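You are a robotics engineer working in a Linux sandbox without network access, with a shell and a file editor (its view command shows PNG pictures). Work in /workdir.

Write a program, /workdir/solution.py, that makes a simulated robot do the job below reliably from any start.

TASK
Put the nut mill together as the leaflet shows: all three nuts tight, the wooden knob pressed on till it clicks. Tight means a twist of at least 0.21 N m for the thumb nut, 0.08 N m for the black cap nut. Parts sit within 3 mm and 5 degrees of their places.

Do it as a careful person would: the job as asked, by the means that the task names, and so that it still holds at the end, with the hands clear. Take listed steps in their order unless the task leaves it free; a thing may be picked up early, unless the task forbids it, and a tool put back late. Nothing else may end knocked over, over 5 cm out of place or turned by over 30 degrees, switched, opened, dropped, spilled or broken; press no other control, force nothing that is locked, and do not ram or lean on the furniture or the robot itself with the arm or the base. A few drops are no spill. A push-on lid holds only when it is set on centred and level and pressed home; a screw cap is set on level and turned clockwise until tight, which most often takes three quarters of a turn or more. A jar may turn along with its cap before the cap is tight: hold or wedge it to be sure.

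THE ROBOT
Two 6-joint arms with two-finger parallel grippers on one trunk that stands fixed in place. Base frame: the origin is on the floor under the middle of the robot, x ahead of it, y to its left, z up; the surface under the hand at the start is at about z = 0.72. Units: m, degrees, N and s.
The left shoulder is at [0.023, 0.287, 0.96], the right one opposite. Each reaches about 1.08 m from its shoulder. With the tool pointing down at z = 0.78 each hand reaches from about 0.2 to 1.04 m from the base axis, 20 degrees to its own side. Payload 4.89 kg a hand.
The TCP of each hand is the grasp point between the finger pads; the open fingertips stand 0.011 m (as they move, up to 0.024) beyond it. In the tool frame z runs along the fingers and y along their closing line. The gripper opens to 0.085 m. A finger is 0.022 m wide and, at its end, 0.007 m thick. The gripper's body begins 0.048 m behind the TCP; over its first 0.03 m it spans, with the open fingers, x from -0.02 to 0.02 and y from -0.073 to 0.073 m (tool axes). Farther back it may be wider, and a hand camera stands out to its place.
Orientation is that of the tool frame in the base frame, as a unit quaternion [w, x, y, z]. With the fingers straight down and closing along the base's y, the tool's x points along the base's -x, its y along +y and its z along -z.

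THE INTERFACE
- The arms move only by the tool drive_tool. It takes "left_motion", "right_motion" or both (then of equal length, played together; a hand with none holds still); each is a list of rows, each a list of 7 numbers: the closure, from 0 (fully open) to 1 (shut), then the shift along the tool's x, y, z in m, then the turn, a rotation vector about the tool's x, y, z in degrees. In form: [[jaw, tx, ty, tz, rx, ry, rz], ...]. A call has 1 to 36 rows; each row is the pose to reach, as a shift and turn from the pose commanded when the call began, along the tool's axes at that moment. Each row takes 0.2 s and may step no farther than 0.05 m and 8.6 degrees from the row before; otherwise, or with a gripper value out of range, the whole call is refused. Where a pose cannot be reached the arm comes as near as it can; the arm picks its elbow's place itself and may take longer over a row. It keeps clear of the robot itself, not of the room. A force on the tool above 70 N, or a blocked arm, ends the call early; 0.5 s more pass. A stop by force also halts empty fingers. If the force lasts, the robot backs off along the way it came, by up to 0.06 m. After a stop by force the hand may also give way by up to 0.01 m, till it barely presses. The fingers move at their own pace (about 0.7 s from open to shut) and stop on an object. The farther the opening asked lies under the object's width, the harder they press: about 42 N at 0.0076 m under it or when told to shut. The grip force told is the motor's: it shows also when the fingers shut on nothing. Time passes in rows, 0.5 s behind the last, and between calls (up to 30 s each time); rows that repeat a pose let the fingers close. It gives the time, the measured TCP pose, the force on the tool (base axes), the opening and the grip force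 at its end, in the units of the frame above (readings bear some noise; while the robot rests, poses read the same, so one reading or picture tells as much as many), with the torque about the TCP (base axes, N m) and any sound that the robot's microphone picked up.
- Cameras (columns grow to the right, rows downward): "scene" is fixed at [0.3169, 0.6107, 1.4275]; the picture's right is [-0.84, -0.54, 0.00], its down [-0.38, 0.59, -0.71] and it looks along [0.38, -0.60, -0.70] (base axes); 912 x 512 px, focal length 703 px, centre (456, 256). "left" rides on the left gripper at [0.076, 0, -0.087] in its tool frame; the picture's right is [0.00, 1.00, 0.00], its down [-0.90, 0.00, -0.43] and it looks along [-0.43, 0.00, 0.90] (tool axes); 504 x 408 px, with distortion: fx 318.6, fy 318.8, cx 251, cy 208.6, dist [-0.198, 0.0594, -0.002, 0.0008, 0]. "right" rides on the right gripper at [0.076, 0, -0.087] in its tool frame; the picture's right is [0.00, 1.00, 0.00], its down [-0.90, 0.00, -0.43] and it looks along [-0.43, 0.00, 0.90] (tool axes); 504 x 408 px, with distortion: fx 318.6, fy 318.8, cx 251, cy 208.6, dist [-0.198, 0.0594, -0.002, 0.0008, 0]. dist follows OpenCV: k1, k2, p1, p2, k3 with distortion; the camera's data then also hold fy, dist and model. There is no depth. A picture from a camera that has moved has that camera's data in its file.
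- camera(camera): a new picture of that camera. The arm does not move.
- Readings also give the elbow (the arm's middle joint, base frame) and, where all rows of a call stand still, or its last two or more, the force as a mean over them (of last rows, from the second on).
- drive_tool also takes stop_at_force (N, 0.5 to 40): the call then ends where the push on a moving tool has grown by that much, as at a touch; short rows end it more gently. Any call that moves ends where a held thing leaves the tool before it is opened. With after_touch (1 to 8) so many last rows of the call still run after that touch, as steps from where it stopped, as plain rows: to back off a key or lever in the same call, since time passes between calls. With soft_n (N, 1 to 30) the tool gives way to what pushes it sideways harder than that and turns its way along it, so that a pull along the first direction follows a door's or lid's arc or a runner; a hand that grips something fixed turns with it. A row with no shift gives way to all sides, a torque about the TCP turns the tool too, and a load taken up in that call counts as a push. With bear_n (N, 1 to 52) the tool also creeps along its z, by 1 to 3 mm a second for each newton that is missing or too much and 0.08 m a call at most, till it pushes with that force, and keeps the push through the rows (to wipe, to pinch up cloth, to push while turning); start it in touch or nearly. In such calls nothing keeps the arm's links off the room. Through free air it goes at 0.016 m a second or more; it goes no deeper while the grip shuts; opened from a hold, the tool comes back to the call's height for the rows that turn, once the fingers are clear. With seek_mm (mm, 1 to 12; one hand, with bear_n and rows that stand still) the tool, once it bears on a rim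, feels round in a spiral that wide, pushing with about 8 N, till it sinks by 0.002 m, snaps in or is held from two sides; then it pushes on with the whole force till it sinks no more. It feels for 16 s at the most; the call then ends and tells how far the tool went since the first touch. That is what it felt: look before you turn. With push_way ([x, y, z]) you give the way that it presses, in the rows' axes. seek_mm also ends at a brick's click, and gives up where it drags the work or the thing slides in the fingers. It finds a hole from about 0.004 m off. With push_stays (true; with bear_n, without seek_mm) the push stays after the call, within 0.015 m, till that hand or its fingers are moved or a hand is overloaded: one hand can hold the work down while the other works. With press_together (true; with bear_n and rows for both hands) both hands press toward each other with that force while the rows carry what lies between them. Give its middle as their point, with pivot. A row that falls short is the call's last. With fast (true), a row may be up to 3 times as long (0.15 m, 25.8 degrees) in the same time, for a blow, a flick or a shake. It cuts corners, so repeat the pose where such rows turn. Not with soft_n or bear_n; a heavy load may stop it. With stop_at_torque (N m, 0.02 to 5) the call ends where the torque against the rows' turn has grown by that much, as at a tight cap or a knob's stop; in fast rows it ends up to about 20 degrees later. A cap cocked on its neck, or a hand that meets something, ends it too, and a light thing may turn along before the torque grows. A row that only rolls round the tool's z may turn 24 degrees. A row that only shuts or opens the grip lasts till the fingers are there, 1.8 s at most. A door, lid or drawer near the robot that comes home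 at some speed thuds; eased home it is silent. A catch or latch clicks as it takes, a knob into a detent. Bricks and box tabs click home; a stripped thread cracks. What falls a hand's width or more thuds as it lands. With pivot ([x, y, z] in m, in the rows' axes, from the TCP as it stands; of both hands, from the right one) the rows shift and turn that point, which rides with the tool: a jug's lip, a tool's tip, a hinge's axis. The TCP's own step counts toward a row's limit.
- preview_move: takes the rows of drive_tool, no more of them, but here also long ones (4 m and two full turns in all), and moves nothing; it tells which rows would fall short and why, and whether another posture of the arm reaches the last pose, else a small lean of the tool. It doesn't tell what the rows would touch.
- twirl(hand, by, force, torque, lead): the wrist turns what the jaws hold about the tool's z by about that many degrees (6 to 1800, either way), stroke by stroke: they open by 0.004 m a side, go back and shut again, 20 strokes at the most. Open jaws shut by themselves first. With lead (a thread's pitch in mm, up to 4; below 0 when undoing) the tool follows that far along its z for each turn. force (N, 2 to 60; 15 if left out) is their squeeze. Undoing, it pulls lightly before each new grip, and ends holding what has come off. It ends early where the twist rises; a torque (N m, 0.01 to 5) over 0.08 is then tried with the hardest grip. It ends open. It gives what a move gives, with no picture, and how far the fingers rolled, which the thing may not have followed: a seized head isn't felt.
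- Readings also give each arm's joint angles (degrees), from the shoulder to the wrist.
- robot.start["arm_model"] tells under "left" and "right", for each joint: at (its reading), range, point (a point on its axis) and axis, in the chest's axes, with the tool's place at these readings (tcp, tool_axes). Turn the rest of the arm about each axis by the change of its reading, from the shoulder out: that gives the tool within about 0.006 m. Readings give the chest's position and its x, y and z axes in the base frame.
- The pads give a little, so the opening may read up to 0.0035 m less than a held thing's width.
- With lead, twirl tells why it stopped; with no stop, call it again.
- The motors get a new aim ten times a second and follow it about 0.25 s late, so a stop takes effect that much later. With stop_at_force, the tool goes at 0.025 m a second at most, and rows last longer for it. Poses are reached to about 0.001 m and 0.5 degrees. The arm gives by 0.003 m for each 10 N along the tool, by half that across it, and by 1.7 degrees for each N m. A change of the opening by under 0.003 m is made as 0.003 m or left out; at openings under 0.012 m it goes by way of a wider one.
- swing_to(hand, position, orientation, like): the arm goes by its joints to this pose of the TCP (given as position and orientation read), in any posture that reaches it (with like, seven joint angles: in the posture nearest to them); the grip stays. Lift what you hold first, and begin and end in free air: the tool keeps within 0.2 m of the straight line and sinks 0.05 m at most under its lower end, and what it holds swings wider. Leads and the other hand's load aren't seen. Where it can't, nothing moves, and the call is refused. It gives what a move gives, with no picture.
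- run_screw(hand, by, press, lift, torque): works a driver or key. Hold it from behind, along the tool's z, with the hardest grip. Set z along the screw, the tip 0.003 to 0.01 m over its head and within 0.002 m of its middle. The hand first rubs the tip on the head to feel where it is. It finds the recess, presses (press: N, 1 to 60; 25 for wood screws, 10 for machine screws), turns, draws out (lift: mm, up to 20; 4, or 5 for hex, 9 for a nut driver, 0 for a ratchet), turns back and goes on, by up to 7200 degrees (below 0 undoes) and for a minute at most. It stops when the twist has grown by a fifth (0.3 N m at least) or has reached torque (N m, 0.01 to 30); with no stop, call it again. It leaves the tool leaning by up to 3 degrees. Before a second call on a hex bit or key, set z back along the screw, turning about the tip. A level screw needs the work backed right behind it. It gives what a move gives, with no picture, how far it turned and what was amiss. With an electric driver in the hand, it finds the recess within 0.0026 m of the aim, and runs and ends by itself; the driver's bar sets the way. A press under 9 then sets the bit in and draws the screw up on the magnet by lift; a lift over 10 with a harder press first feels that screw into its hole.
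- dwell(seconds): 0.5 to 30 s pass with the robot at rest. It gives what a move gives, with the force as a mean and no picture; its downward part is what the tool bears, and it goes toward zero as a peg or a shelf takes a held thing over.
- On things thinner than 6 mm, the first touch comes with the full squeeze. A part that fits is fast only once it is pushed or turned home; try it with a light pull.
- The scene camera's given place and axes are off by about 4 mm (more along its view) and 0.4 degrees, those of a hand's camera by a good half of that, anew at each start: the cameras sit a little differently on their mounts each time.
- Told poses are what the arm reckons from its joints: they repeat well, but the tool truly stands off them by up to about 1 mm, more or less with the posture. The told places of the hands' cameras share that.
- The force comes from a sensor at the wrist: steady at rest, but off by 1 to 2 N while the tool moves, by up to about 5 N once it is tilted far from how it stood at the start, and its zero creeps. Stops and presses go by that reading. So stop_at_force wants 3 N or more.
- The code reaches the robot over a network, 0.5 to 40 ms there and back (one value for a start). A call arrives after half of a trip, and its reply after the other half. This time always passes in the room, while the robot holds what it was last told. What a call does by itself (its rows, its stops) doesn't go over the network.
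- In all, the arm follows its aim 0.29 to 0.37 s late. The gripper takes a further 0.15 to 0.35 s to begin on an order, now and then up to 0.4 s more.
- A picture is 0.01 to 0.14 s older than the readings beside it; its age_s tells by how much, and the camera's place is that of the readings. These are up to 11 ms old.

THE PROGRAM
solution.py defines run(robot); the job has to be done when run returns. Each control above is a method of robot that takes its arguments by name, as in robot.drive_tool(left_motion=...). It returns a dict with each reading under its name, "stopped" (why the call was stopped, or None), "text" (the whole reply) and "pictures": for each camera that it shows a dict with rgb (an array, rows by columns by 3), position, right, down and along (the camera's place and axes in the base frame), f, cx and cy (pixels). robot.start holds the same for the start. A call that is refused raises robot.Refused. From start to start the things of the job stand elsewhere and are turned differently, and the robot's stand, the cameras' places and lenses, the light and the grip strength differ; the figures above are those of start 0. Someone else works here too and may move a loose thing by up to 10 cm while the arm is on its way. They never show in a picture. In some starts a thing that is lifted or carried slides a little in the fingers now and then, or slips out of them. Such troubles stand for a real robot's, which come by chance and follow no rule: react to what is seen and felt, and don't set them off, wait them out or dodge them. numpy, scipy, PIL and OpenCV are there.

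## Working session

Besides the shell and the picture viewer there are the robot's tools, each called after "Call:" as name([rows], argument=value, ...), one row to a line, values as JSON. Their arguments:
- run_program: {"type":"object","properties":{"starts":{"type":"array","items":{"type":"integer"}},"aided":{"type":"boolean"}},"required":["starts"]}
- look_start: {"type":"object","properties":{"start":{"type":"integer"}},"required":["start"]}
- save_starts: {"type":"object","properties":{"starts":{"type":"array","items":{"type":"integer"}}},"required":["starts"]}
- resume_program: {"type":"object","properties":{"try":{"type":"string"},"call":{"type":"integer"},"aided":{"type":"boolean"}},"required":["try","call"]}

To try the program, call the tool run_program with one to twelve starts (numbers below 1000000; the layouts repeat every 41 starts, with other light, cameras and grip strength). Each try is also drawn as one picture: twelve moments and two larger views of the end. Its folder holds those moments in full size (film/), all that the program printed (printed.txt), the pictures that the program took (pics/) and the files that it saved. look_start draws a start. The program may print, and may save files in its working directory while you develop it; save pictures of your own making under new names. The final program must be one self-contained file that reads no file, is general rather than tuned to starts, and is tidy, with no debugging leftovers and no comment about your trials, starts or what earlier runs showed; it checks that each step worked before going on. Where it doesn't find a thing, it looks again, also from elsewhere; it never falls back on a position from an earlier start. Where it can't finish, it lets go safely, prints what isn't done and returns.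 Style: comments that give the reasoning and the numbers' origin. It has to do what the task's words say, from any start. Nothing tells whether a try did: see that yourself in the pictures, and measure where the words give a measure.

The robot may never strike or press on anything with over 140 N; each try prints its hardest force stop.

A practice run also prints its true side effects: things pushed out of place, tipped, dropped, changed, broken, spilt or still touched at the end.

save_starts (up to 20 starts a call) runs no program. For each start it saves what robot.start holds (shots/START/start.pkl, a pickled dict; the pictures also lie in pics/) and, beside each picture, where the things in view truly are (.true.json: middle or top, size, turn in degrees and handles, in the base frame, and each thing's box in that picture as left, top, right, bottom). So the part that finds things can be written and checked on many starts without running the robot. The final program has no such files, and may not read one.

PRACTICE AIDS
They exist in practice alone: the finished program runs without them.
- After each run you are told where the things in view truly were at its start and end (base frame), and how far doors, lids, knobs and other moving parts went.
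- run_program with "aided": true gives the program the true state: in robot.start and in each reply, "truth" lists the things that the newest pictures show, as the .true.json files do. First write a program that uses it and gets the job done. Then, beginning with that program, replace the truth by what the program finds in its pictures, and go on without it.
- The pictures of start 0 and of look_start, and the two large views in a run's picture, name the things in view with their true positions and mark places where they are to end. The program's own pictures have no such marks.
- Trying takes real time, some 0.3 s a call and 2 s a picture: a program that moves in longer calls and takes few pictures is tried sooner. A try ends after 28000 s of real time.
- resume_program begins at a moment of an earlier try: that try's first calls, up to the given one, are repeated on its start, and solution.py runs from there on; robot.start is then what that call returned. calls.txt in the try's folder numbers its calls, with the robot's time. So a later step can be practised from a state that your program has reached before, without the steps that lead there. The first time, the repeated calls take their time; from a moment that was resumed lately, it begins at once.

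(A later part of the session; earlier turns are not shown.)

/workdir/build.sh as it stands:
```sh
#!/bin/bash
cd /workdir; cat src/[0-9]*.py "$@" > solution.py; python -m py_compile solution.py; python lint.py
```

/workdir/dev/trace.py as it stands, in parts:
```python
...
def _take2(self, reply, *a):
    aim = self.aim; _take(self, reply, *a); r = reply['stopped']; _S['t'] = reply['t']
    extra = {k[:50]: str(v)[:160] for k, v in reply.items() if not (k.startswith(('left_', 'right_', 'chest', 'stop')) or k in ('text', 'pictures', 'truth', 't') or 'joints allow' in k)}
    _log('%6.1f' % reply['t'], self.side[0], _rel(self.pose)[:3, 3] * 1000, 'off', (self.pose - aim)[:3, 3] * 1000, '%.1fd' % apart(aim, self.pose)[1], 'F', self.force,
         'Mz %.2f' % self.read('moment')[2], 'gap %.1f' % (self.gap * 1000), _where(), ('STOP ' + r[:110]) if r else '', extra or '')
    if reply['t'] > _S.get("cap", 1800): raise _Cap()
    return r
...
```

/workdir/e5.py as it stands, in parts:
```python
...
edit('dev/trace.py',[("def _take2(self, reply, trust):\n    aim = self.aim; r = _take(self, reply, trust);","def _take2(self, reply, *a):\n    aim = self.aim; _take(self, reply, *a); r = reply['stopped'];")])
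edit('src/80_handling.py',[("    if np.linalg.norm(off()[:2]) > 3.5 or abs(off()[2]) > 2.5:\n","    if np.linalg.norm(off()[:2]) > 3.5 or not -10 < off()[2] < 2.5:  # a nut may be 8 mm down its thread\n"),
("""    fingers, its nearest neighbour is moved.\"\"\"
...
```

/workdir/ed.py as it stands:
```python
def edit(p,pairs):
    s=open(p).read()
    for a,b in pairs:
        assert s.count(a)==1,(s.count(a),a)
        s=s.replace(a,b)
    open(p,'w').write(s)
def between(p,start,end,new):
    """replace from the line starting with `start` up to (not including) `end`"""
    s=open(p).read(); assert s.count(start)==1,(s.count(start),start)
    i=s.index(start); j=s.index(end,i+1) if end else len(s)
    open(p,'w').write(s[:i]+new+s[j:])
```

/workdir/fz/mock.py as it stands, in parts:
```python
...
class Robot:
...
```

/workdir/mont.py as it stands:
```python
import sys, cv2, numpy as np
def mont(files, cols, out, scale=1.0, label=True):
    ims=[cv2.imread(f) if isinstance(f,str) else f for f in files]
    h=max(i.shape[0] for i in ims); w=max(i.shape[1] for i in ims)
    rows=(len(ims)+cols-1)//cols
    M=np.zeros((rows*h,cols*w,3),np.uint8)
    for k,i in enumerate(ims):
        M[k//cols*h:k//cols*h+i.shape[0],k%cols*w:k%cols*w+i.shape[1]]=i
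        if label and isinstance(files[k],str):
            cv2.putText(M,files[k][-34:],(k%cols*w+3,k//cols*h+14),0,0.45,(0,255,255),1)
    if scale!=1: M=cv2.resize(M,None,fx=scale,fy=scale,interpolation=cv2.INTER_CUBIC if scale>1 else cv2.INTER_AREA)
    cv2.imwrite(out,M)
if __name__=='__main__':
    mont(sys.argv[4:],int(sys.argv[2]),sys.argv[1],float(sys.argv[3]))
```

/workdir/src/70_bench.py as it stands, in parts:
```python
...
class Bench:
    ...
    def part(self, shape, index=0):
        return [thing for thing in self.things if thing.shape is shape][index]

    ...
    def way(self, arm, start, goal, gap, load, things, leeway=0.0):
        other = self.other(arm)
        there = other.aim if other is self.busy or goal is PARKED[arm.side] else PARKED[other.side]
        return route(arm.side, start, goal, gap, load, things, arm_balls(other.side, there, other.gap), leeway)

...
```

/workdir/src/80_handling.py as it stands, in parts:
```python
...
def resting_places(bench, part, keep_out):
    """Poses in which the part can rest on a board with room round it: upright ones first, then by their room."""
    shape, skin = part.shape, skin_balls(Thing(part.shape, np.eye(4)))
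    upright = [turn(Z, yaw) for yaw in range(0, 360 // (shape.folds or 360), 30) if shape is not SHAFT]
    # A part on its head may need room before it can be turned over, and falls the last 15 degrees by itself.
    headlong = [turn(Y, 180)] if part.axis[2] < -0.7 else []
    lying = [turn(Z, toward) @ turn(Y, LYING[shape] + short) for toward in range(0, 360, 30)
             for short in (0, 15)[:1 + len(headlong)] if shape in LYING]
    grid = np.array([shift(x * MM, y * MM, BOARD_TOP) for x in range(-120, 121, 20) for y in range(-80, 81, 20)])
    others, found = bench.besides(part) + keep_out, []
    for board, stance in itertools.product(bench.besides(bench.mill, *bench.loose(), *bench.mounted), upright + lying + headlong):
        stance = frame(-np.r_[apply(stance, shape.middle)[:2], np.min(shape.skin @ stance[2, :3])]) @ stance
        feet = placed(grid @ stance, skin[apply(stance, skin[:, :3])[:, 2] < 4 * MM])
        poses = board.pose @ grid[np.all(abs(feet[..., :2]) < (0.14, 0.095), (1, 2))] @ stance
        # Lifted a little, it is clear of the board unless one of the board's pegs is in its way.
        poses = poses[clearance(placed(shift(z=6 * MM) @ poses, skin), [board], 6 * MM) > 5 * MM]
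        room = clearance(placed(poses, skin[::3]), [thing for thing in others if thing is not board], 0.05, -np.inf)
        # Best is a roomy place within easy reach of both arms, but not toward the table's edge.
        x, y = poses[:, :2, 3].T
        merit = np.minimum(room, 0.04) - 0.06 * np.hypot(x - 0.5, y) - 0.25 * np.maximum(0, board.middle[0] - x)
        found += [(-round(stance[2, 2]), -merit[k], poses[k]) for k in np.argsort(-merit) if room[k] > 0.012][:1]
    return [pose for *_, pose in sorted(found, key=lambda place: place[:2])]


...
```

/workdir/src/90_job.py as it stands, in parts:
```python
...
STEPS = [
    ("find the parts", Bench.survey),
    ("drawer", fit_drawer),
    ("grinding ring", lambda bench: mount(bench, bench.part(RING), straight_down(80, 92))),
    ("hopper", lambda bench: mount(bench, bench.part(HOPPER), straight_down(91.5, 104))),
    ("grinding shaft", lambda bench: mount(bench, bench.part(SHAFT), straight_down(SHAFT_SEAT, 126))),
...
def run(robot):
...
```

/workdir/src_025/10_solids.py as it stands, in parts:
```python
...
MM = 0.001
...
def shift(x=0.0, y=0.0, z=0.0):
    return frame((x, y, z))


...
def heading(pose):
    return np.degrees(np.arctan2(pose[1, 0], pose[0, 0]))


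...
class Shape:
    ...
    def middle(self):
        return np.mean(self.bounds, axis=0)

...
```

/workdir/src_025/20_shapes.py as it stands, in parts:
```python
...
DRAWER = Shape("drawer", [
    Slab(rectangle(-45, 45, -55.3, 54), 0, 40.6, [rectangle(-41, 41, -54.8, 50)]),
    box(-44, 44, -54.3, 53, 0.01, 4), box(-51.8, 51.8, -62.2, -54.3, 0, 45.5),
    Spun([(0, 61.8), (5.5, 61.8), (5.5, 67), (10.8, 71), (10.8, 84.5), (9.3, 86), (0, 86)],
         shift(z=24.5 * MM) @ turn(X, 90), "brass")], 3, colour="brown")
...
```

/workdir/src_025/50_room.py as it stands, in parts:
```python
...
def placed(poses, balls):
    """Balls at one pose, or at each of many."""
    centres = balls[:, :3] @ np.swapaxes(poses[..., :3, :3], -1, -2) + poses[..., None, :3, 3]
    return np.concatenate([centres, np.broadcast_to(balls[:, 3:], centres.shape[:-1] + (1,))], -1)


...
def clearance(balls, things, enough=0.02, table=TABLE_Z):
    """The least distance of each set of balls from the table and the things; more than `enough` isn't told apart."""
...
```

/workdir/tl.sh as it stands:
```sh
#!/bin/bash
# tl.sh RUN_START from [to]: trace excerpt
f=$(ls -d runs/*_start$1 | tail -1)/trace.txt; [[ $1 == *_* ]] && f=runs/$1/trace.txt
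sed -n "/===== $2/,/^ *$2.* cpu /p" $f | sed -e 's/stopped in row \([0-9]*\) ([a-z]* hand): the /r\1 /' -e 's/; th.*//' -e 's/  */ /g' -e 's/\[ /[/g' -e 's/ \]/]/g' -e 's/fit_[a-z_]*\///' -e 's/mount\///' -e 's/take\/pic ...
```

```bash
cd /workdir && for s in runs/025_start*; do echo -n "${s: -3}: "; awk '/^=====/{if(n)printf "| n=%d last=%s/%s ",n,p,t; n=0} /STROKE/{n++; p=t; t=$NF} END{print ""}' $s/trace.txt; done; cat t70.py | head -30; python t70.py 025 2>&1 | tail -30 | cut -c1-200
```

```text
249: | n=7 last=0.030/0.419 | n=8 last=0.300/0.360 | n=8 last=0.070/0.359 
261: | n=7 last=0.029/0.349 | n=7 last=0.029/0.382 | n=8 last=0.040/0.222 
262: | n=7 last=0.030/0.413 | n=7 last=0.030/0.659 | n=8 last=0.080/0.340 
263: | n=7 last=0.030/0.375 | n=7 last=0.020/0.430 | n=7 last=0.030/0.251 
264: | n=19 last=0.013/0.031 | n=7 last=0.021/0.459 | n=9 last=0.110/0.340 
265: | n=7 last=0.032/0.362 | n=7 last=0.000/0.380 | n=8 last=0.010/0.640 
266: | n=7 last=0.020/0.407 | n=7 last=0.040/0.419 | n=7 last=0.020/0.251 
269: | n=7 last=0.020/0.397 | n=21 last=-0.025/0.392 | n=8 last=0.020/0.268 
270: | n=7 last=0.020/0.408 | n=7 last=-0.010/0.470 | n=8 last=0.020/0.412 
271: | n=7 last=0.020/0.400 | n=7 last=0.019/0.459 | n=8 last=0.050/0.249 
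272: | n=7 last=0.040/0.418 | n=7 last=0.030/0.390 | n=8 last=0.030/0.328 
275: | n=7 last=0.050/0.520 | n=8 last=0.200/0.380 | n=7 last=0.020/0.390 
import glob,re,collections
st=collections.defaultdict(list)
for f in sorted(glob.glob('runs/02[1-4]_*/trace.txt')):
    step=None; seq=''
    def flush():
        if step and seq: st[step].append((f.split('/')[1].replace('_start',':')[1:],seq))
    for l in open(f):
        if l.startswith('====='): flush(); step=l[6:].strip(); seq=''
        elif 'PLAN' in l and seq: seq+='|'
        elif 'slide' in l and ' off ' in l:
            z=float(re.search(r'off \[(.*?)\]',l).group(1).split()[2])
            if 'press' in l: seq+='s%d '%round(-z)
            elif 'STOP' in l: seq+='D%d '%round(z)
            else: seq+='. '
        elif l.startswith('TROUBLE') and seq: seq+='T '
    flush()
for k,v in st.items():
    g=[x for x in v if 's' in x[1]]
    print(k,len(v),'groped',len(g))
    for x in g: print('    ',*x)
     21:120 D8 s6 . 
     22:125 D9 s5 . 
     22:145 D7 s3 . 
     22:146 D9 s5 . 
     22:154 D9 s7 . 
     24:214 D8 s5 . 
collar 31 groped 0
crank 30 groped 2
     24:239 D18 s6 D12 s1 . D20 s5 D15 s1 . D18 s12 D7 s0 . T T T T 
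     24:241 D11 s1 . D12 s1 . . 
cap nut 28 groped 11
     21:92 D7 s5 . 
     22:125 D7 s5 . 
     22:127 D6 s5 . 
     22:128 D7 s6 . 
     22:145 D7 s5 . 
     22:163 D8 s5 . 
     23:176 D8 s5 . 
     24:218 D7 s5 . 
     24:233 D7 s5 . 
     24:238 D6 s5 . 
     24:241 D6 s5 . 
knob 26 groped 7
     21:89 D13 s14 . 
     22:127 D13 s14 . 
     22:146 D19 s3 D16 s13 . T T 
     23:176 D14 s14 . . . 
     24:218 D13 s10 . 
     24:233 D16 s9 D7 . D16 s3 D13 s8 D5 . D14 s4 D10 . T |D15 s11 . 
     24:237 D15 s2 D13 s3 D10 . D17 s9 D8 . D16 s8 D8 
```

```bash
cd /workdir && grep -ho "'heard': '[a-z ,]*'" runs/02*/trace.txt | sort | uniq -c; ./tl.sh 265 "cap nut" 140 | grep -B12 "twist 0.64" | sed 's/tighten\///'; ./tl.sh 262 "second thumb nut" 140 | grep -B9 "twist 0.659" | sed 's/tighten\///'; grep -h STROKE runs/02[1-5]*/trace.txt | awk '$NF>0.45{print $NF}' | sort -n | tr '\n' ' '
```

```text
     38 'heard': 'snap'
     10 'heard': 'thud'
      1 'heard': 'thud, thud, thud'
      2 'heard': 'thud, thud, thud, thud'
 STROKE to 320 of 320 twist 0.010
 971.7 l [-0.1 -0. 214.7] off [-0. 0.1 0.] 0.3d F [0.1 -0.3 0.4] Mz 0.01 gap 38.1 turn_to 
 973.8 l [-0.1 1.1 215.4] off [1.1 0.2 0.2] 0.2d F [-0.4 -0.4 0.5] Mz 0.00 gap 38.1 turn_to 
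 974.6 l [-0.3 -0.5 215.3] off [-0.5 0.3 0.] 0.3d F [-0.1 -0.3 1.] Mz -0.01 gap 37.5 turn_to 
 975.8 l [0. -0.5 215.4] off [-0.3 -0.1 0.1] 0.5d F [-0.6 -0.1 1.6] Mz 0.00 gap 29.5 grip/set_jaws 
 978.6 l [0.6 -0.2 214.8] off [-0.2 -0.6 0.] 0.2d F [-0.3 -0.6 0.3] Mz 0.01 gap 29.5 stroke/turn_to 
 980.2 l [0.6 -0. 214.6] off [-0. -0.6 0.4] 73.7d F [0.4 -0.3 0.9] Mz 0.00 gap 29.5 stroke/turn_to STOP r5 torque grew by the amount
 981.0 l [-0.1 0.1 214.4] off [0.1 0.1 -0.1] 0.3d F [-0.3 -0.8 0.8] Mz -0.01 gap 29.5 stroke/turn_to 
 981.9 l [0.2 0.1 214.3] off [0.1 -0.2 -0.2] 0.3d F [0.2 -1.4 0.5] Mz 0.01 gap 29.5 stroke/turn_to 
 982.7 l [0.4 -0.1 214.3] off [-0.1 -0.4 -0.2] 0.5d F [0.9 -1.8 0.7] Mz 0.17 gap 29.5 stroke/turn_to 
 983.5 l [0.4 0.1 214.3] off [0.1 -0.4 -0.2] 0.9d F [1.7 -4.6 0.4] Mz 0.62 gap 29.5 stroke/turn_to 
 985.6 l [0.6 -0. 214.6] off [-0.1 -0.4 0.2] 1.0d F [0.1 0.2 0.4] Mz -0.02 gap 38.4 stroke/release/set_jaws 
 STROKE to 237 of 320 twist 0.640
 632.8 l [-63.2 0.1 180.7] off [0.1 0.2 -0.3] 0.3d F [0.9 -0.9 -0.4] Mz 0.03 gap 37.5 turn_to 
 634.9 l [-63.1 0.1 181.8] off [0.2 0.1 0.3] 0.2d F [0.1 -1. -0.7] Mz 0.01 gap 37.5 turn_to 
 635.9 l [-63. 0.1 182.] off [0.2 0. 0.4] 0.2d F [0.5 -1.2 -0.5] Mz 0.00 gap 37.5 turn_to 
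 637.2 l [-62.8 0. 182.] off [-0. -0.2 0.2] 0.3d F [-0.3 -1.2 -0.4] Mz 0.01 gap 29.2 grip/set_jaws 
 640.1 l [-62.8 0.3 181.4] off [0.4 -0.2 0.3] 0.4d F [3.2 -2.2 0.7] Mz 0.06 gap 29.2 stroke/turn_to 
 641.9 l [-62.3 0. 180.8] off [0.1 -0.7 0.2] 46.1d F [1.5 -2. -0.9] Mz -0.46 gap 28.8 stroke/turn_to STOP r7 torque grew by the amou
 642.8 l [-62.6 0.1 180.9] off [0.2 -0.4 0.2] 6.0d F [0.1 -3.1 -0.1] Mz 0.35 gap 28.3 stroke/turn_to 
 643.7 l [-63. 0.5 180.7] off [0.6 0. -0.] 3.4d F [0.4 -3. -0.2] Mz 0.66 gap 28.8 stroke/turn_to 
 645.0 l [-63. 0.5 180.7] off [0.3 0. -0.] 0.5d F [0. -0.8 0.] Mz 0.00 gap 38.0 stroke/release/set_jaws 
 STROKE to 259 of 320 twist 0.659
0.459 0.459 0.459 0.460 0.470 0.481 0.491 0.499 0.500 0.501 0.502 0.520 0.640 0.659 
```

```bash
cd /workdir && cat > e6.py <<'E'
from ed import *
edit('src/80_handling.py',[("""        poses = board.pose @ grid[np.all(abs(feet[..., :2]) < (0.14, 0.095), (1, 2))] @ stance
""","""        overhang = 0.03 if shape is DRAWER else 0  # it is wide enough to stand firmly even so
        poses = board.pose @ grid[np.all(abs(feet[..., :2]) - overhang < (0.14, 0.095), (1, 2))] @ stance
""")])
E
python e6.py; (OMP_NUM_THREADS=1 python mock.py 1006 47 > v/a.log & OMP_NUM_THREADS=1 python mock.py 1088 18 > v/b.log; wait; cat v/a.log v/b.log | cut -c1-150); sed -i "s#'runs/02\[1-4\]_\*/trace.txt'#'runs/%s_*/trace.txt'%__import__('sys').argv[1]#" t70.py; python t70.py 025 | cut -c1-160 | awk '/groped/{print; next} {printf "%s;", $0} END{print ""}' | sed 's/  */ /g' | cut -c1-420
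```

```text
#### start 1006
  set aside collar True 8.5s
  set aside drawer True 99.4s
  slow drawer cpu 118
The nut mill is put together.
sim 1004 cpu 166 calls 416 pics 118 rss 148 ['101120', '47748', '0']
#### start 47
  set aside cap nut True 4.3s
  set aside drawer True 102.1s
  slow drawer cpu 116
  set aside grinding shaft True 13.3s
  slow grinding shaft cpu 20
The nut mill is put together.
sim 1043 cpu 172 calls 431 pics 122 rss 172 ['108164', '47748', '0']
#### start 1088
  set aside cap nut True 4.3s
  set aside drawer True 58.8s
  slow drawer cpu 73
  set aside grinding shaft True 13.0s
  slow grinding shaft cpu 21
The nut mill is put together.
sim 1044 cpu 133 calls 429 pics 122 rss 149 ['101688', '47664', '0']
#### start 18
  set aside thumb nut True 4.7s
  set aside thumb nut True 5.6s
  set aside drawer True 67.9s
  few edge points mill body 2 fit_drawer/insert_drawer/insert/refit_host/refit_mill
  slow drawer cpu 99
The nut mill is put together.
sim 1154 cpu 143 calls 451 pics 122 rss 169 ['109668', '47664', '0']
drawer 12 groped 0
grinding ring 12 groped 1
 25:266 D11 s1 . D9 s6 . ;hopper 12 groped 0
grinding shaft 12 groped 0
bridge 12 groped 1
 25:275 D25 s25 . ;first thumb nut 12 groped 0
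second thumb nut 12 groped 0
bush 12 groped 1
 25:266 D10 s7 . ;collar 12 groped 1
 25:270 D7 s0 . D7 s0 . D7 s0 . T |. ;crank 12 groped 1
 25:272 D12 s8 . ;cap nut 12 groped 9
 25:249 D7 s5 . ; 25:261 D7 s5 . ; 25:263 D6 s5 . ; 25:264 D6 s5 . ; 25:265 D8 s5 . ; 25:266 D7 s5 . ; 25:269 D6 s5 . ; 25:271 D8 s5 . ; 25:272 D7 s5 . ;knob 12 groped 0
```

```bash
cd /workdir && cat t61.py | head -50
```

```text
from vl import *
import sys
for r in runs(sys.argv[1]):
    E=entries(r)
    if not E or 'point_crank' not in E[-1]['where']: continue
    T={}
    for e in E[-6:]:
        for t in e['truth']:
            T[t['name']+('%d'%(np.sign(apply(inverse(e['things'][0][1]),np.array(t['centre']))[0])) if t['name']=='thumb nut' else '')]=t
    m=T['mill body']; M=frame((*m['centre'][:2],.72))@turn(Z,heading(E[-1]['things'][0][1]))
    row=os.path.basename(r)[9:]
    for n in ('grinding ring','red hopper','grinding shaft','black bridge','white bush','blue collar','mill crank','black cap nut','wooden knob'):
        if n in T:
            p=apply(inverse(M),np.array(T[n]['centre']))*1000
            row+=' %s %.0f,%.0f,%.0f t%s'%(n.split()[-1][:4] if 'cap' not in n else 'cap',*p,T[n].get('tilt',0))
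    print(row,'yaw',T['mill crank'].get('yaw'),m.get('yaw'))
print(T['mill crank'],T['mill body'])
```

```bash
cd /workdir && cat > e7.py <<'E'
from ed import *
edit('src/80_handling.py',[("""        overhang = 0.03 if shape is DRAWER else 0  # it is wide enough to stand firmly even so
        poses = board.pose @ grid[np.all(abs(feet[..., :2]) - overhang < (0.14, 0.095), (1, 2))] @ stance
        # Lifted a little, it is clear of the board unless one of the board's pegs is in its way.
        poses = poses[clearance(placed(shift(z=6 * MM) @ poses, skin), [board], 6 * MM) > 5 * MM]
""","""        poses, overhang = board.pose @ grid @ stance, np.max(abs(feet[..., :2]) - (0.14, 0.095), (1, 2)).clip(0)
        usable = overhang <= (0.03 if shape is DRAWER else 0)  # it is wide enough to stand firmly even so
        # Lifted a little, it is clear of the board unless one of the board's pegs is in its way.
        usable[usable] = clearance(placed(shift(z=6 * MM) @ poses[usable], skin), [board], 6 * MM) > 5 * MM
        poses, overhang = poses[usable], overhang[usable]
"""),
("- 0.25 * np.maximum(0, board.middle[0] - x)\n","- 0.25 * (board.middle[0] - x).clip(0) - 4 * overhang\n")])
E
python e7.py; (OMP_NUM_THREADS=1 python mock.py 1006 47 > v/a.log & OMP_NUM_THREADS=1 python mock.py 1088 18 > v/b.log; wait; cat v/a.log v/b.log | cut -c1-150); python t61.py 025 | head -12 | cut -c1-250
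```

```text
#### start 1006
  set aside collar True 9.7s
  set aside drawer True 64.9s
  slow drawer cpu 86
The nut mill is put together.
sim 1002 cpu 141 calls 416 pics 118 rss 149 ['101428', '47824', '0']
#### start 47
  set aside cap nut True 4.4s
  set aside drawer True 72.3s
  slow drawer cpu 84
  set aside grinding shaft True 11.0s
  slow grinding shaft cpu 17
The nut mill is put together.
sim 1044 cpu 134 calls 431 pics 122 rss 159 ['108020', '47824', '0']
#### start 1088
  set aside cap nut True 3.4s
  set aside drawer True 16.8s
  slow drawer cpu 30
  set aside grinding shaft True 13.7s
  slow grinding shaft cpu 22
The nut mill is put together.
sim 1045 cpu 96 calls 429 pics 122 rss 149 ['101684', '47900', '0']
#### start 18
  set aside thumb nut True 5.0s
  set aside thumb nut True 5.6s
  set aside drawer True 53.6s
  few edge points mill body 2 fit_drawer/insert_drawer/insert/refit_host/refit_mill
  slow drawer cpu 90
The nut mill is put together.
sim 1165 cpu 137 calls 452 pics 122 rss 173 ['109716', '47900', '0']Traceback (most recent call last):
  File "/workdir/t61.py", line 17, in <module>
    print(T['mill crank'],T['mill body'])
          ^
NameError: name 'T' is not defined
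```

```bash
cd /workdir && grep -A4 "start 1047\|start 1018\|start 1059" v/fuzz.log | cut -c1-100; cat > t86.py <<'E'
import mock,cProfile,pstats
from mock import *
mock.STEPS[:]=mock.STEPS[:2]
mock.R=Robot(47)
_fw=mock.first_workable
def fw(b,part,choice,s,g):
    t=time.process_time(); r=_fw(b,part,choice,s,g)
    if part.shape is DRAWER: print('  fw',s.ways[0,-1,:3,3],'%.0f'%heading(s.ways[0,-1]),r and '%.1f'%r.cost,'%.1fs'%(time.process_time()-t))
    return r
mock.first_workable=fw
cProfile.run('mock.run(mock.R)','v/prof'); pstats.Stats('v/prof').sort_stats('cumtime').print_stats(14)
E
OMP_NUM_THREADS=1 python t86.py | cut -c1-150; grep -n "def runs" -A4 vl.py
```

```text
#### start 1018
  set aside thumb nut True 3.4s
  set aside thumb nut True 4.1s
  set aside drawer True 29.7s
  few edge points mill body 2 fit_drawer/insert_drawer/insert/refit_host/refit_mill
--
#### start 1047
  set aside cap nut True 4.6s
  set aside drawer True 60.8s
  slow drawer cpu 72
  set aside grinding shaft True 13.4s
--
#### start 1059
  set aside thumb nut True 4.9s
  set aside drawer True 55.7s
  few edge points mill body 2 fit_drawer/insert_drawer/insert/refit_host/refit_mill
  slow drawer cpu 85
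  set aside cap nut True 4.2s
  fw [0.869 0.067 0.728] 180 None 2.8s
  fw [0.786 0.131 0.727] 65 None 28.3s
  fw [0.796 0.116 0.727] -115 2.0 0.5s
  fw [0.792 0.137 0.727] 35 2.5 6.3s
  fw [0.81  0.111 0.727] -145 2.6 0.5s
  fw [0.805 0.125 0.727] 95 None 0.1s
  fw [0.822 0.11  0.727] -175 None 31.5s
  fw [0.808 0.139 0.727] -25 1.8 2.5s
  fw [0.869 0.067 0.728] 180 1.0 0.1s
  set aside drawer True 71.1s
  fw [0.796 0.116 0.724] -115 2.0 0.8s
  slow drawer cpu 85
The nut mill is put together.
Tue Dec 29 11:33:34 2026    v/prof

         26736952 function calls (26736316 primitive calls) in 88.992 seconds

   Ordered by: cumulative time
   List reduced from 466 to 14 due to restriction <14>

   ncalls  tottime  percall  cumtime  percall filename:lineno(function)
        1    0.000    0.000   88.993   88.993 {built-in method builtins.exec}
        1    0.000    0.000   88.993   88.993 <string>:1(<module>)
        1    0.000    0.000   88.993   88.993 <string>:2461(run)
        2    0.000    0.000   88.832   44.416 /workdir/mock.py:112(persist)
        2    0.000    0.000   88.832   44.416 <string>:2445(persist)
        1    0.000    0.000   85.500   85.500 <string>:2154(fit_drawer)
        1    0.000    0.000   84.436   84.436 <string>:2103(insert_drawer)
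        1    0.003    0.003   77.937   77.937 <string>:1915(take)
   288/88    0.000    0.000   75.906    0.863 {built-in method builtins.next}
        2    0.001    0.000   75.358   37.679 /workdir/mock.py:121(set_aside)
        2    0.001    0.001   75.358   37.679 <string>:1858(set_aside)
       11    0.000    0.000   73.411    6.674 /workdir/t86.py:6(fw)
       11    0.000    0.000   73.408    6.673 <string>:1684(first_workable)
       18    0.001    0.000   73.408    4.078 <string>:1685(<genexpr>)


8:def runs(pat='*'): return sorted(os.path.dirname(f) for f in glob.glob('/workdir/runs/%s/views.pkl'%pat))
9-def entries(run):
10-    if isinstance(run,int): run=runs('*_start%d'%run)[-1]
11-    elif '/' not in run: run='/workdir/runs/'+run
12-    out=[]
```

```bash
cd /workdir && python t61.py '025*' | head -12 | cut -c1-270; grep -h "drawer cpu" runs/025*/trace.txt | awk '{printf "%s ", $3}'; echo; grep -h " cpu " runs/025*/trace.txt | awk '{for(i=1;i<=NF;i++) if($i=="rss" && $(i+1)>m) m=$(i+1)} END{print "max rss",m}'
```

```text
249 ring -1,0,92 t0 hopp -0,-1,118 t0 shaf 0,0,131 t0 brid -1,0,150 t0 bush 0,0,155 t0 coll 0,0,170 t1 cran 41,-1,188 t2 cap -0,-1,199 t1 knob 86,-1,203 t2 yaw -90.0 -90.0
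261 ring -1,-0,92 t0 hopp -1,-1,118 t0 shaf -1,-0,131 t0 brid -1,-0,150 t0 bush -1,-0,155 t0 coll -1,1,170 t180 cran 40,0,188 t2 cap 0,0,199 t0 knob 86,1,203 t2 yaw -90.0 -91.0
262 ring -0,0,92 t0 hopp -1,1,118 t0 shaf -0,0,131 t0 brid 0,1,150 t0 bush 0,1,155 t0 coll 0,1,170 t1 cran 42,0,188 t2 cap 1,1,199 t0 knob 87,1,203 t2 yaw -88.0 -89.0
263 ring 0,0,92 t0 hopp 0,0,118 t0 shaf 0,1,131 t0 brid 1,-0,150 t0 bush 0,1,155 t0 coll 0,1,170 t1 cran 42,1,188 t2 cap 1,1,199 t1 knob 87,2,203 t2 yaw -87.0 -88.0
264 ring -1,0,92 t0 hopp 1,2,118 t0 shaf 0,0,131 t1 brid 0,1,150 t0 bush 0,0,155 t0 coll 0,0,170 t1 cran 41,0,188 t3 cap 1,-0,199 t1 knob 87,0,203 t3 yaw 15.0 15.0
265 ring 0,0,92 t0 hopp 1,-1,118 t0 shaf -0,-1,131 t1 brid -0,-1,150 t0 bush -0,-1,155 t0 coll -0,-1,170 t0 cran 41,-1,188 t2 cap -0,-2,199 t1 knob 86,-0,203 t2 yaw -88.0 -89.0
266 ring -1,-0,92 t0 hopp -1,-0,118 t0 shaf -1,-0,131 t0 brid -1,-0,150 t0 bush -1,-0,155 t0 coll -1,-0,170 t1 cran 41,1,188 t2 cap 0,0,199 t0 knob 86,1,203 t2 yaw -92.0 -92.0
269 ring 0,0,92 t0 hopp 1,0,118 t0 shaf 1,0,131 t1 brid 0,0,150 t0 bush 1,0,155 t0 coll 0,0,170 t0 cran 42,-0,188 t2 cap 1,0,199 t1 knob 87,-1,203 t2 yaw -92.0 -91.0
270 ring 0,0,92 t0 hopp 1,0,118 t0 shaf 0,0,131 t0 brid 0,0,150 t0 bush 0,0,155 t0 coll 0,0,170 t0 cran 42,1,188 t2 cap 1,0,199 t0 knob 87,1,203 t2 yaw -90.0 -91.0
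271 ring 0,1,92 t0 hopp -0,0,118 t0 shaf -0,0,131 t1 brid 0,1,150 t0 bush 0,1,155 t0 coll -0,0,170 t0 cran 42,-0,188 t3 cap 1,-0,199 t1 knob 87,-1,203 t3 yaw -91.0 -90.0
272 ring -0,1,92 t0 hopp -0,0,118 t0 shaf -0,0,131 t1 brid 1,0,150 t0 bush -0,0,155 t0 coll -0,1,170 t2 cran 42,1,188 t2 cap 1,0,199 t1 knob 87,1,203 t2 yaw -93.0 -94.0
275 ring 0,-0,93 t1 hopp 1,1,119 t1 shaf -0,1,132 t1 brid 0,-0,151 t1 bush 1,1,156 t1 coll -0,1,171 t1 cran 42,2,189 t3 cap 2,2,200 t1 knob 87,2,204 t3 yaw 160.0 160.0
21 10 12 12 57 12 11 12 12 11 18 12 
max rss 324
```

```bash
cd /workdir && ./tl.sh 264 "drawer" 170 | grep -v "closely\|park\|overview" | grep -B8 -A22 "TROUBLE" | head -48; ./tl.sh 266 "hopper" 170 | grep -v "closely\|park\|overview" | grep -B4 -A10 "TROUBLE" | head -20
```

```text
 settle drawer [29, 30] score 0.52 [49.5 189.8 30.8] ERR [-0.4 1.2 -0.6] tilt 0/0
 PLAN drawer right cost 2.4/1.9 width 4 lean 15 -> 15 grip [-43. -32.6 43.6]
 286.9 r [1.8 166.9 110.] off [2.1 -1.8 0.3] 0.5d F [0.8 1. 1.2] Mz 0.04 gap 16.0 insert_drawer/pick/go 
 fit drawer pick [31] score 0.48 moved [-0.6 -0.6 -0.] 0.0d ERR [-1. 0.6 -0.6] tilt 0/0
 290.4 r [4.6 182.8 52.2] off [1.7 -0.5 0.6] 0.2d F [0.1 -0.4 1.] Mz 0.01 gap 16.0 insert_drawer/pick/close_in 
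 291.6 r [4.6 182.8 52.1] off [1.7 -0.5 0.5] 0.3d F [0.7 0. 1.1] Mz 0.05 gap 4.1 insert_drawer/pick/set_jaws 
 load drawer 32 score 0.39 moved [-0.7 -1.5 -0.1] ERR [-0.5 1.3 -0.4] tilt 1/0
 296.4 r [-9.3 83.6 252.] off [-11.3 239.6 95.5] 10.6d F [0.9 0.5 0.9] Mz 0.02 gap 0.0 insert_drawer/insert/carry/go STOP r18 held thing left the tool
TROUBLE the right hand didn't get through: r18 held thing left the tool
 297.9 r [-9.4 83.6 252.1] off [-0.1 -0. 0.1] 0.1d F [0.8 1.1 1.3] Mz 0.03 gap 16.0 recover/let_go/set_jaws 
 299.3 r [-12. 70. 310.6] off [0.2 -0.1 0.2] 0.1d F [0. 0.6 0.5] Mz 0.00 gap 16.0 recover/let_go/back_off 
 301.2 r [-17.3 -71.5 287.8] off [0.2 -0.5 0.] 0.4d F [0.5 0.5 0.8] Mz 0.02 gap 16.0 check_mill/look_at 
 303.2 r [-17.3 -71.4 287.8] off [0.1 -0.2 0.] 0.2d F [0.3 -0.2 0.4] Mz 0.02 gap 85.3 check_mill/look_at/set_jaws 
 fit mill body refit_mill [33] score 0.51 moved [-0.2 -1.1 -0.] 0.0d ERR [-0.1 -0.6 -1.2] tilt 0/0
 found drawer score 0.53 [844.5 67.9 750.4] yaw 0 ERR [0.5 0.9 -0.6] tilt 0/0
 settle drawer [40, 41] score 0.53 [33.9 133.4 30.7] ERR [0.5 0.8 -0.8] tilt 0/0
 PLAN drawer right cost 2.5/1.8 width 4 lean 0 -> 0 grip [-43. -36. 42.4]
 352.0 r [-11.9 120.9 109.6] off [0.2 -0.5 -0.7] 0.4d F [0.4 0.4 0.] Mz 0.01 gap 16.0 insert_drawer/pick/go 
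 fit drawer pick [42] score 0.51 moved [-0.5 0.1 0.] 0.0d ERR [-0. 0.8 -0.8] tilt 0/0
 355.2 r [-12.7 121.3 49.7] off [-0.1 -0.4 -0.6] 0.2d F [0.8 -0.4 0.8] Mz 0.01 gap 16.0 insert_drawer/pick/close_in 
 356.5 r [-12.7 121.4 49.7] off [-0.1 -0.3 -0.6] 0.2d F [0.7 -0.2 1.4] Mz 0.03 gap 4.1 insert_drawer/pick/set_jaws 
 load drawer 43 score 0.18 moved [-0.4 0.1 -0.2] ERR [-0.2 1.2 -0.6] tilt 0/0
 365.0 r [-43.3 -157.6 95.7] off [-0.3 -0.6 -1.4] 0.3d F [-0.1 0.4 -1.2] Mz 0.02 gap 4.1 insert_drawer/insert/carry/go 
 365.9 r [-42.9 -156.9 77.6] off [0. 0.1 -0.3] 0.2d F [0.7 -0.6 0.] Mz 0.02 gap 4.1 insert_drawer/insert/carry/go 
 reload drawer 44 score 0.49/0.49 moved [0.1 0.3 1.2] 1.8d ERR [0.1 0.7 0.3] tilt 6/7
 fit mill body refit_mill [44] score 0.00 moved [0. 0. 0.] 0.0d ERR [-0.1 -0.6 -1.2] tilt 0/0
 374.9 r [-43.2 -84.5 54.7] off [-0.2 0.1 1.5] 0.3d F [-0.4 -2.3 2.4] Mz 0.02 gap 4.1 insert_drawer/insert/slide 
 376.6 r [-43.2 -84.3 54.7] off [-0.3 0.3 1.5] 0.2d F [-0.2 -0.6 -0.3] Mz 0.02 gap 16.0 insert_drawer/let_go/set_jaws 
 378.2 r [-44.5 -86. 113.3] off [-0.5 -0.3 -0.6] 0.1d F [0.5 0.6 -0.3] Mz 0.00 gap 16.0 insert_drawer/let_go/back_off 
 379.9 r [-10.9 -143.2 164.6] off [0.2 -0.2 -0.3] 0.2d F [1. 0.4 0.3] Mz 0.00 gap 16.0 find_drawer/look_at 
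 381.5 r [-10.9 -143.2 164.6] off [0.1 -0.1 -0.2] 0.1d F [0.9 0.1 0.3] Mz 0.01 gap 85.3 find_drawer/look_at/set_jaws 
 273.7 r [-295.9 67.2 74.3] off [0.5 0.5 -0.4] 0.2d F [0.3 -0.5 0.7] Mz -0.02 gap 15.6 pick/close_in 
 275.1 r [-296. 67.2 74.4] off [0.5 0.6 -0.3] 0.2d F [0.1 -0.4 0.8] Mz -0.01 gap 2.7 pick/set_jaws 
 load hopper 35 score 0.32 moved [-2.3 0.4 -0.1] ERR [0.4 -0.1 1.2] tilt 1/0
 277.2 r [-284.2 55.9 152.4] off [93.4 322. -41.2] 3.0d F [-0.4 -0.5 -0.2] Mz -0.01 gap 0.0 insert/carry/go STOP r5 held thing left the tool
TROUBLE the right hand didn't get through: r5 held thing left the tool
 278.6 r [-284.2 56. 152.3] off [0.1 0. -0.1] 0.2d F [-0.1 -0.3 0.2] Mz -0.01 gap 15.9 recover/let_go/set_jaws 
 280.2 r [-283.8 55.6 211.8] off [-0.4 -0.2 -0.5] 0.1d F [0.7 -0.2 0.2] Mz -0.02 gap 15.9 recover/let_go/back_off 
 282.9 r [-27.6 -68.2 289.3] off [0.1 -0.6 -0.6] 0.2d F [0.4 -0.3 -0.7] Mz 0.00 gap 15.9 check_mill/look_at 
 284.3 r [-28. -68.5 289.3] off [-0.2 0.1 -0.3] 0.1d F [0.3 -0.4 -0.2] Mz 0.00 gap 85.2 check_mill/look_at/set_jaws 
 fit mill body refit_mill [36] score 0.49 moved [0.4 0.2 0.] 0.1d ERR [0.1 0.4 -0.5] tilt 0/0
 found hopper score 0.50 [729.9 229.4 754.6] yaw 146 ERR [-0.1 -0.6 0.6] tilt 0/0
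 settle hopper [43, 44] score 0.42 [-319.1 81.9 34.7] ERR [-0.1 -0.8 0.4] tilt 0/0
 PLAN hopper left cost 1.3/1.3 width 4 lean 0 -> 0 grip [-0. 48.5 65.4]
 321.8 l [-294.8 123.5 134.] off [-0.1 0.5 -0.] 0.2d F [-0.3 0.1 -0.8] Mz 0.01 gap 15.9 pick/go 
 fit hopper pick [45] score 0.37 moved [-0.2 -0.2 -0.] 0.0d ERR [-0.3 -1. 0.4] tilt 0/0
```

```bash
cd /workdir && sed -i 's/_S.get("cap", 1800)/_S.get("cap", 2000)/' dev/trace.py && rm -rf src_026 && cp -r src src_026 && ./build.sh dev/trace.py && rm -rf fz/src && cp -r src fz/ && (cd fz && OMP_NUM_THREADS=1 nohup nice -n 19 python mock.py $(seq 15 55) $(seq 1000 1122) > ../v/fuzz.log 2>&1 &)
```

```text
dups []
unused []
unused methods []
long []
```

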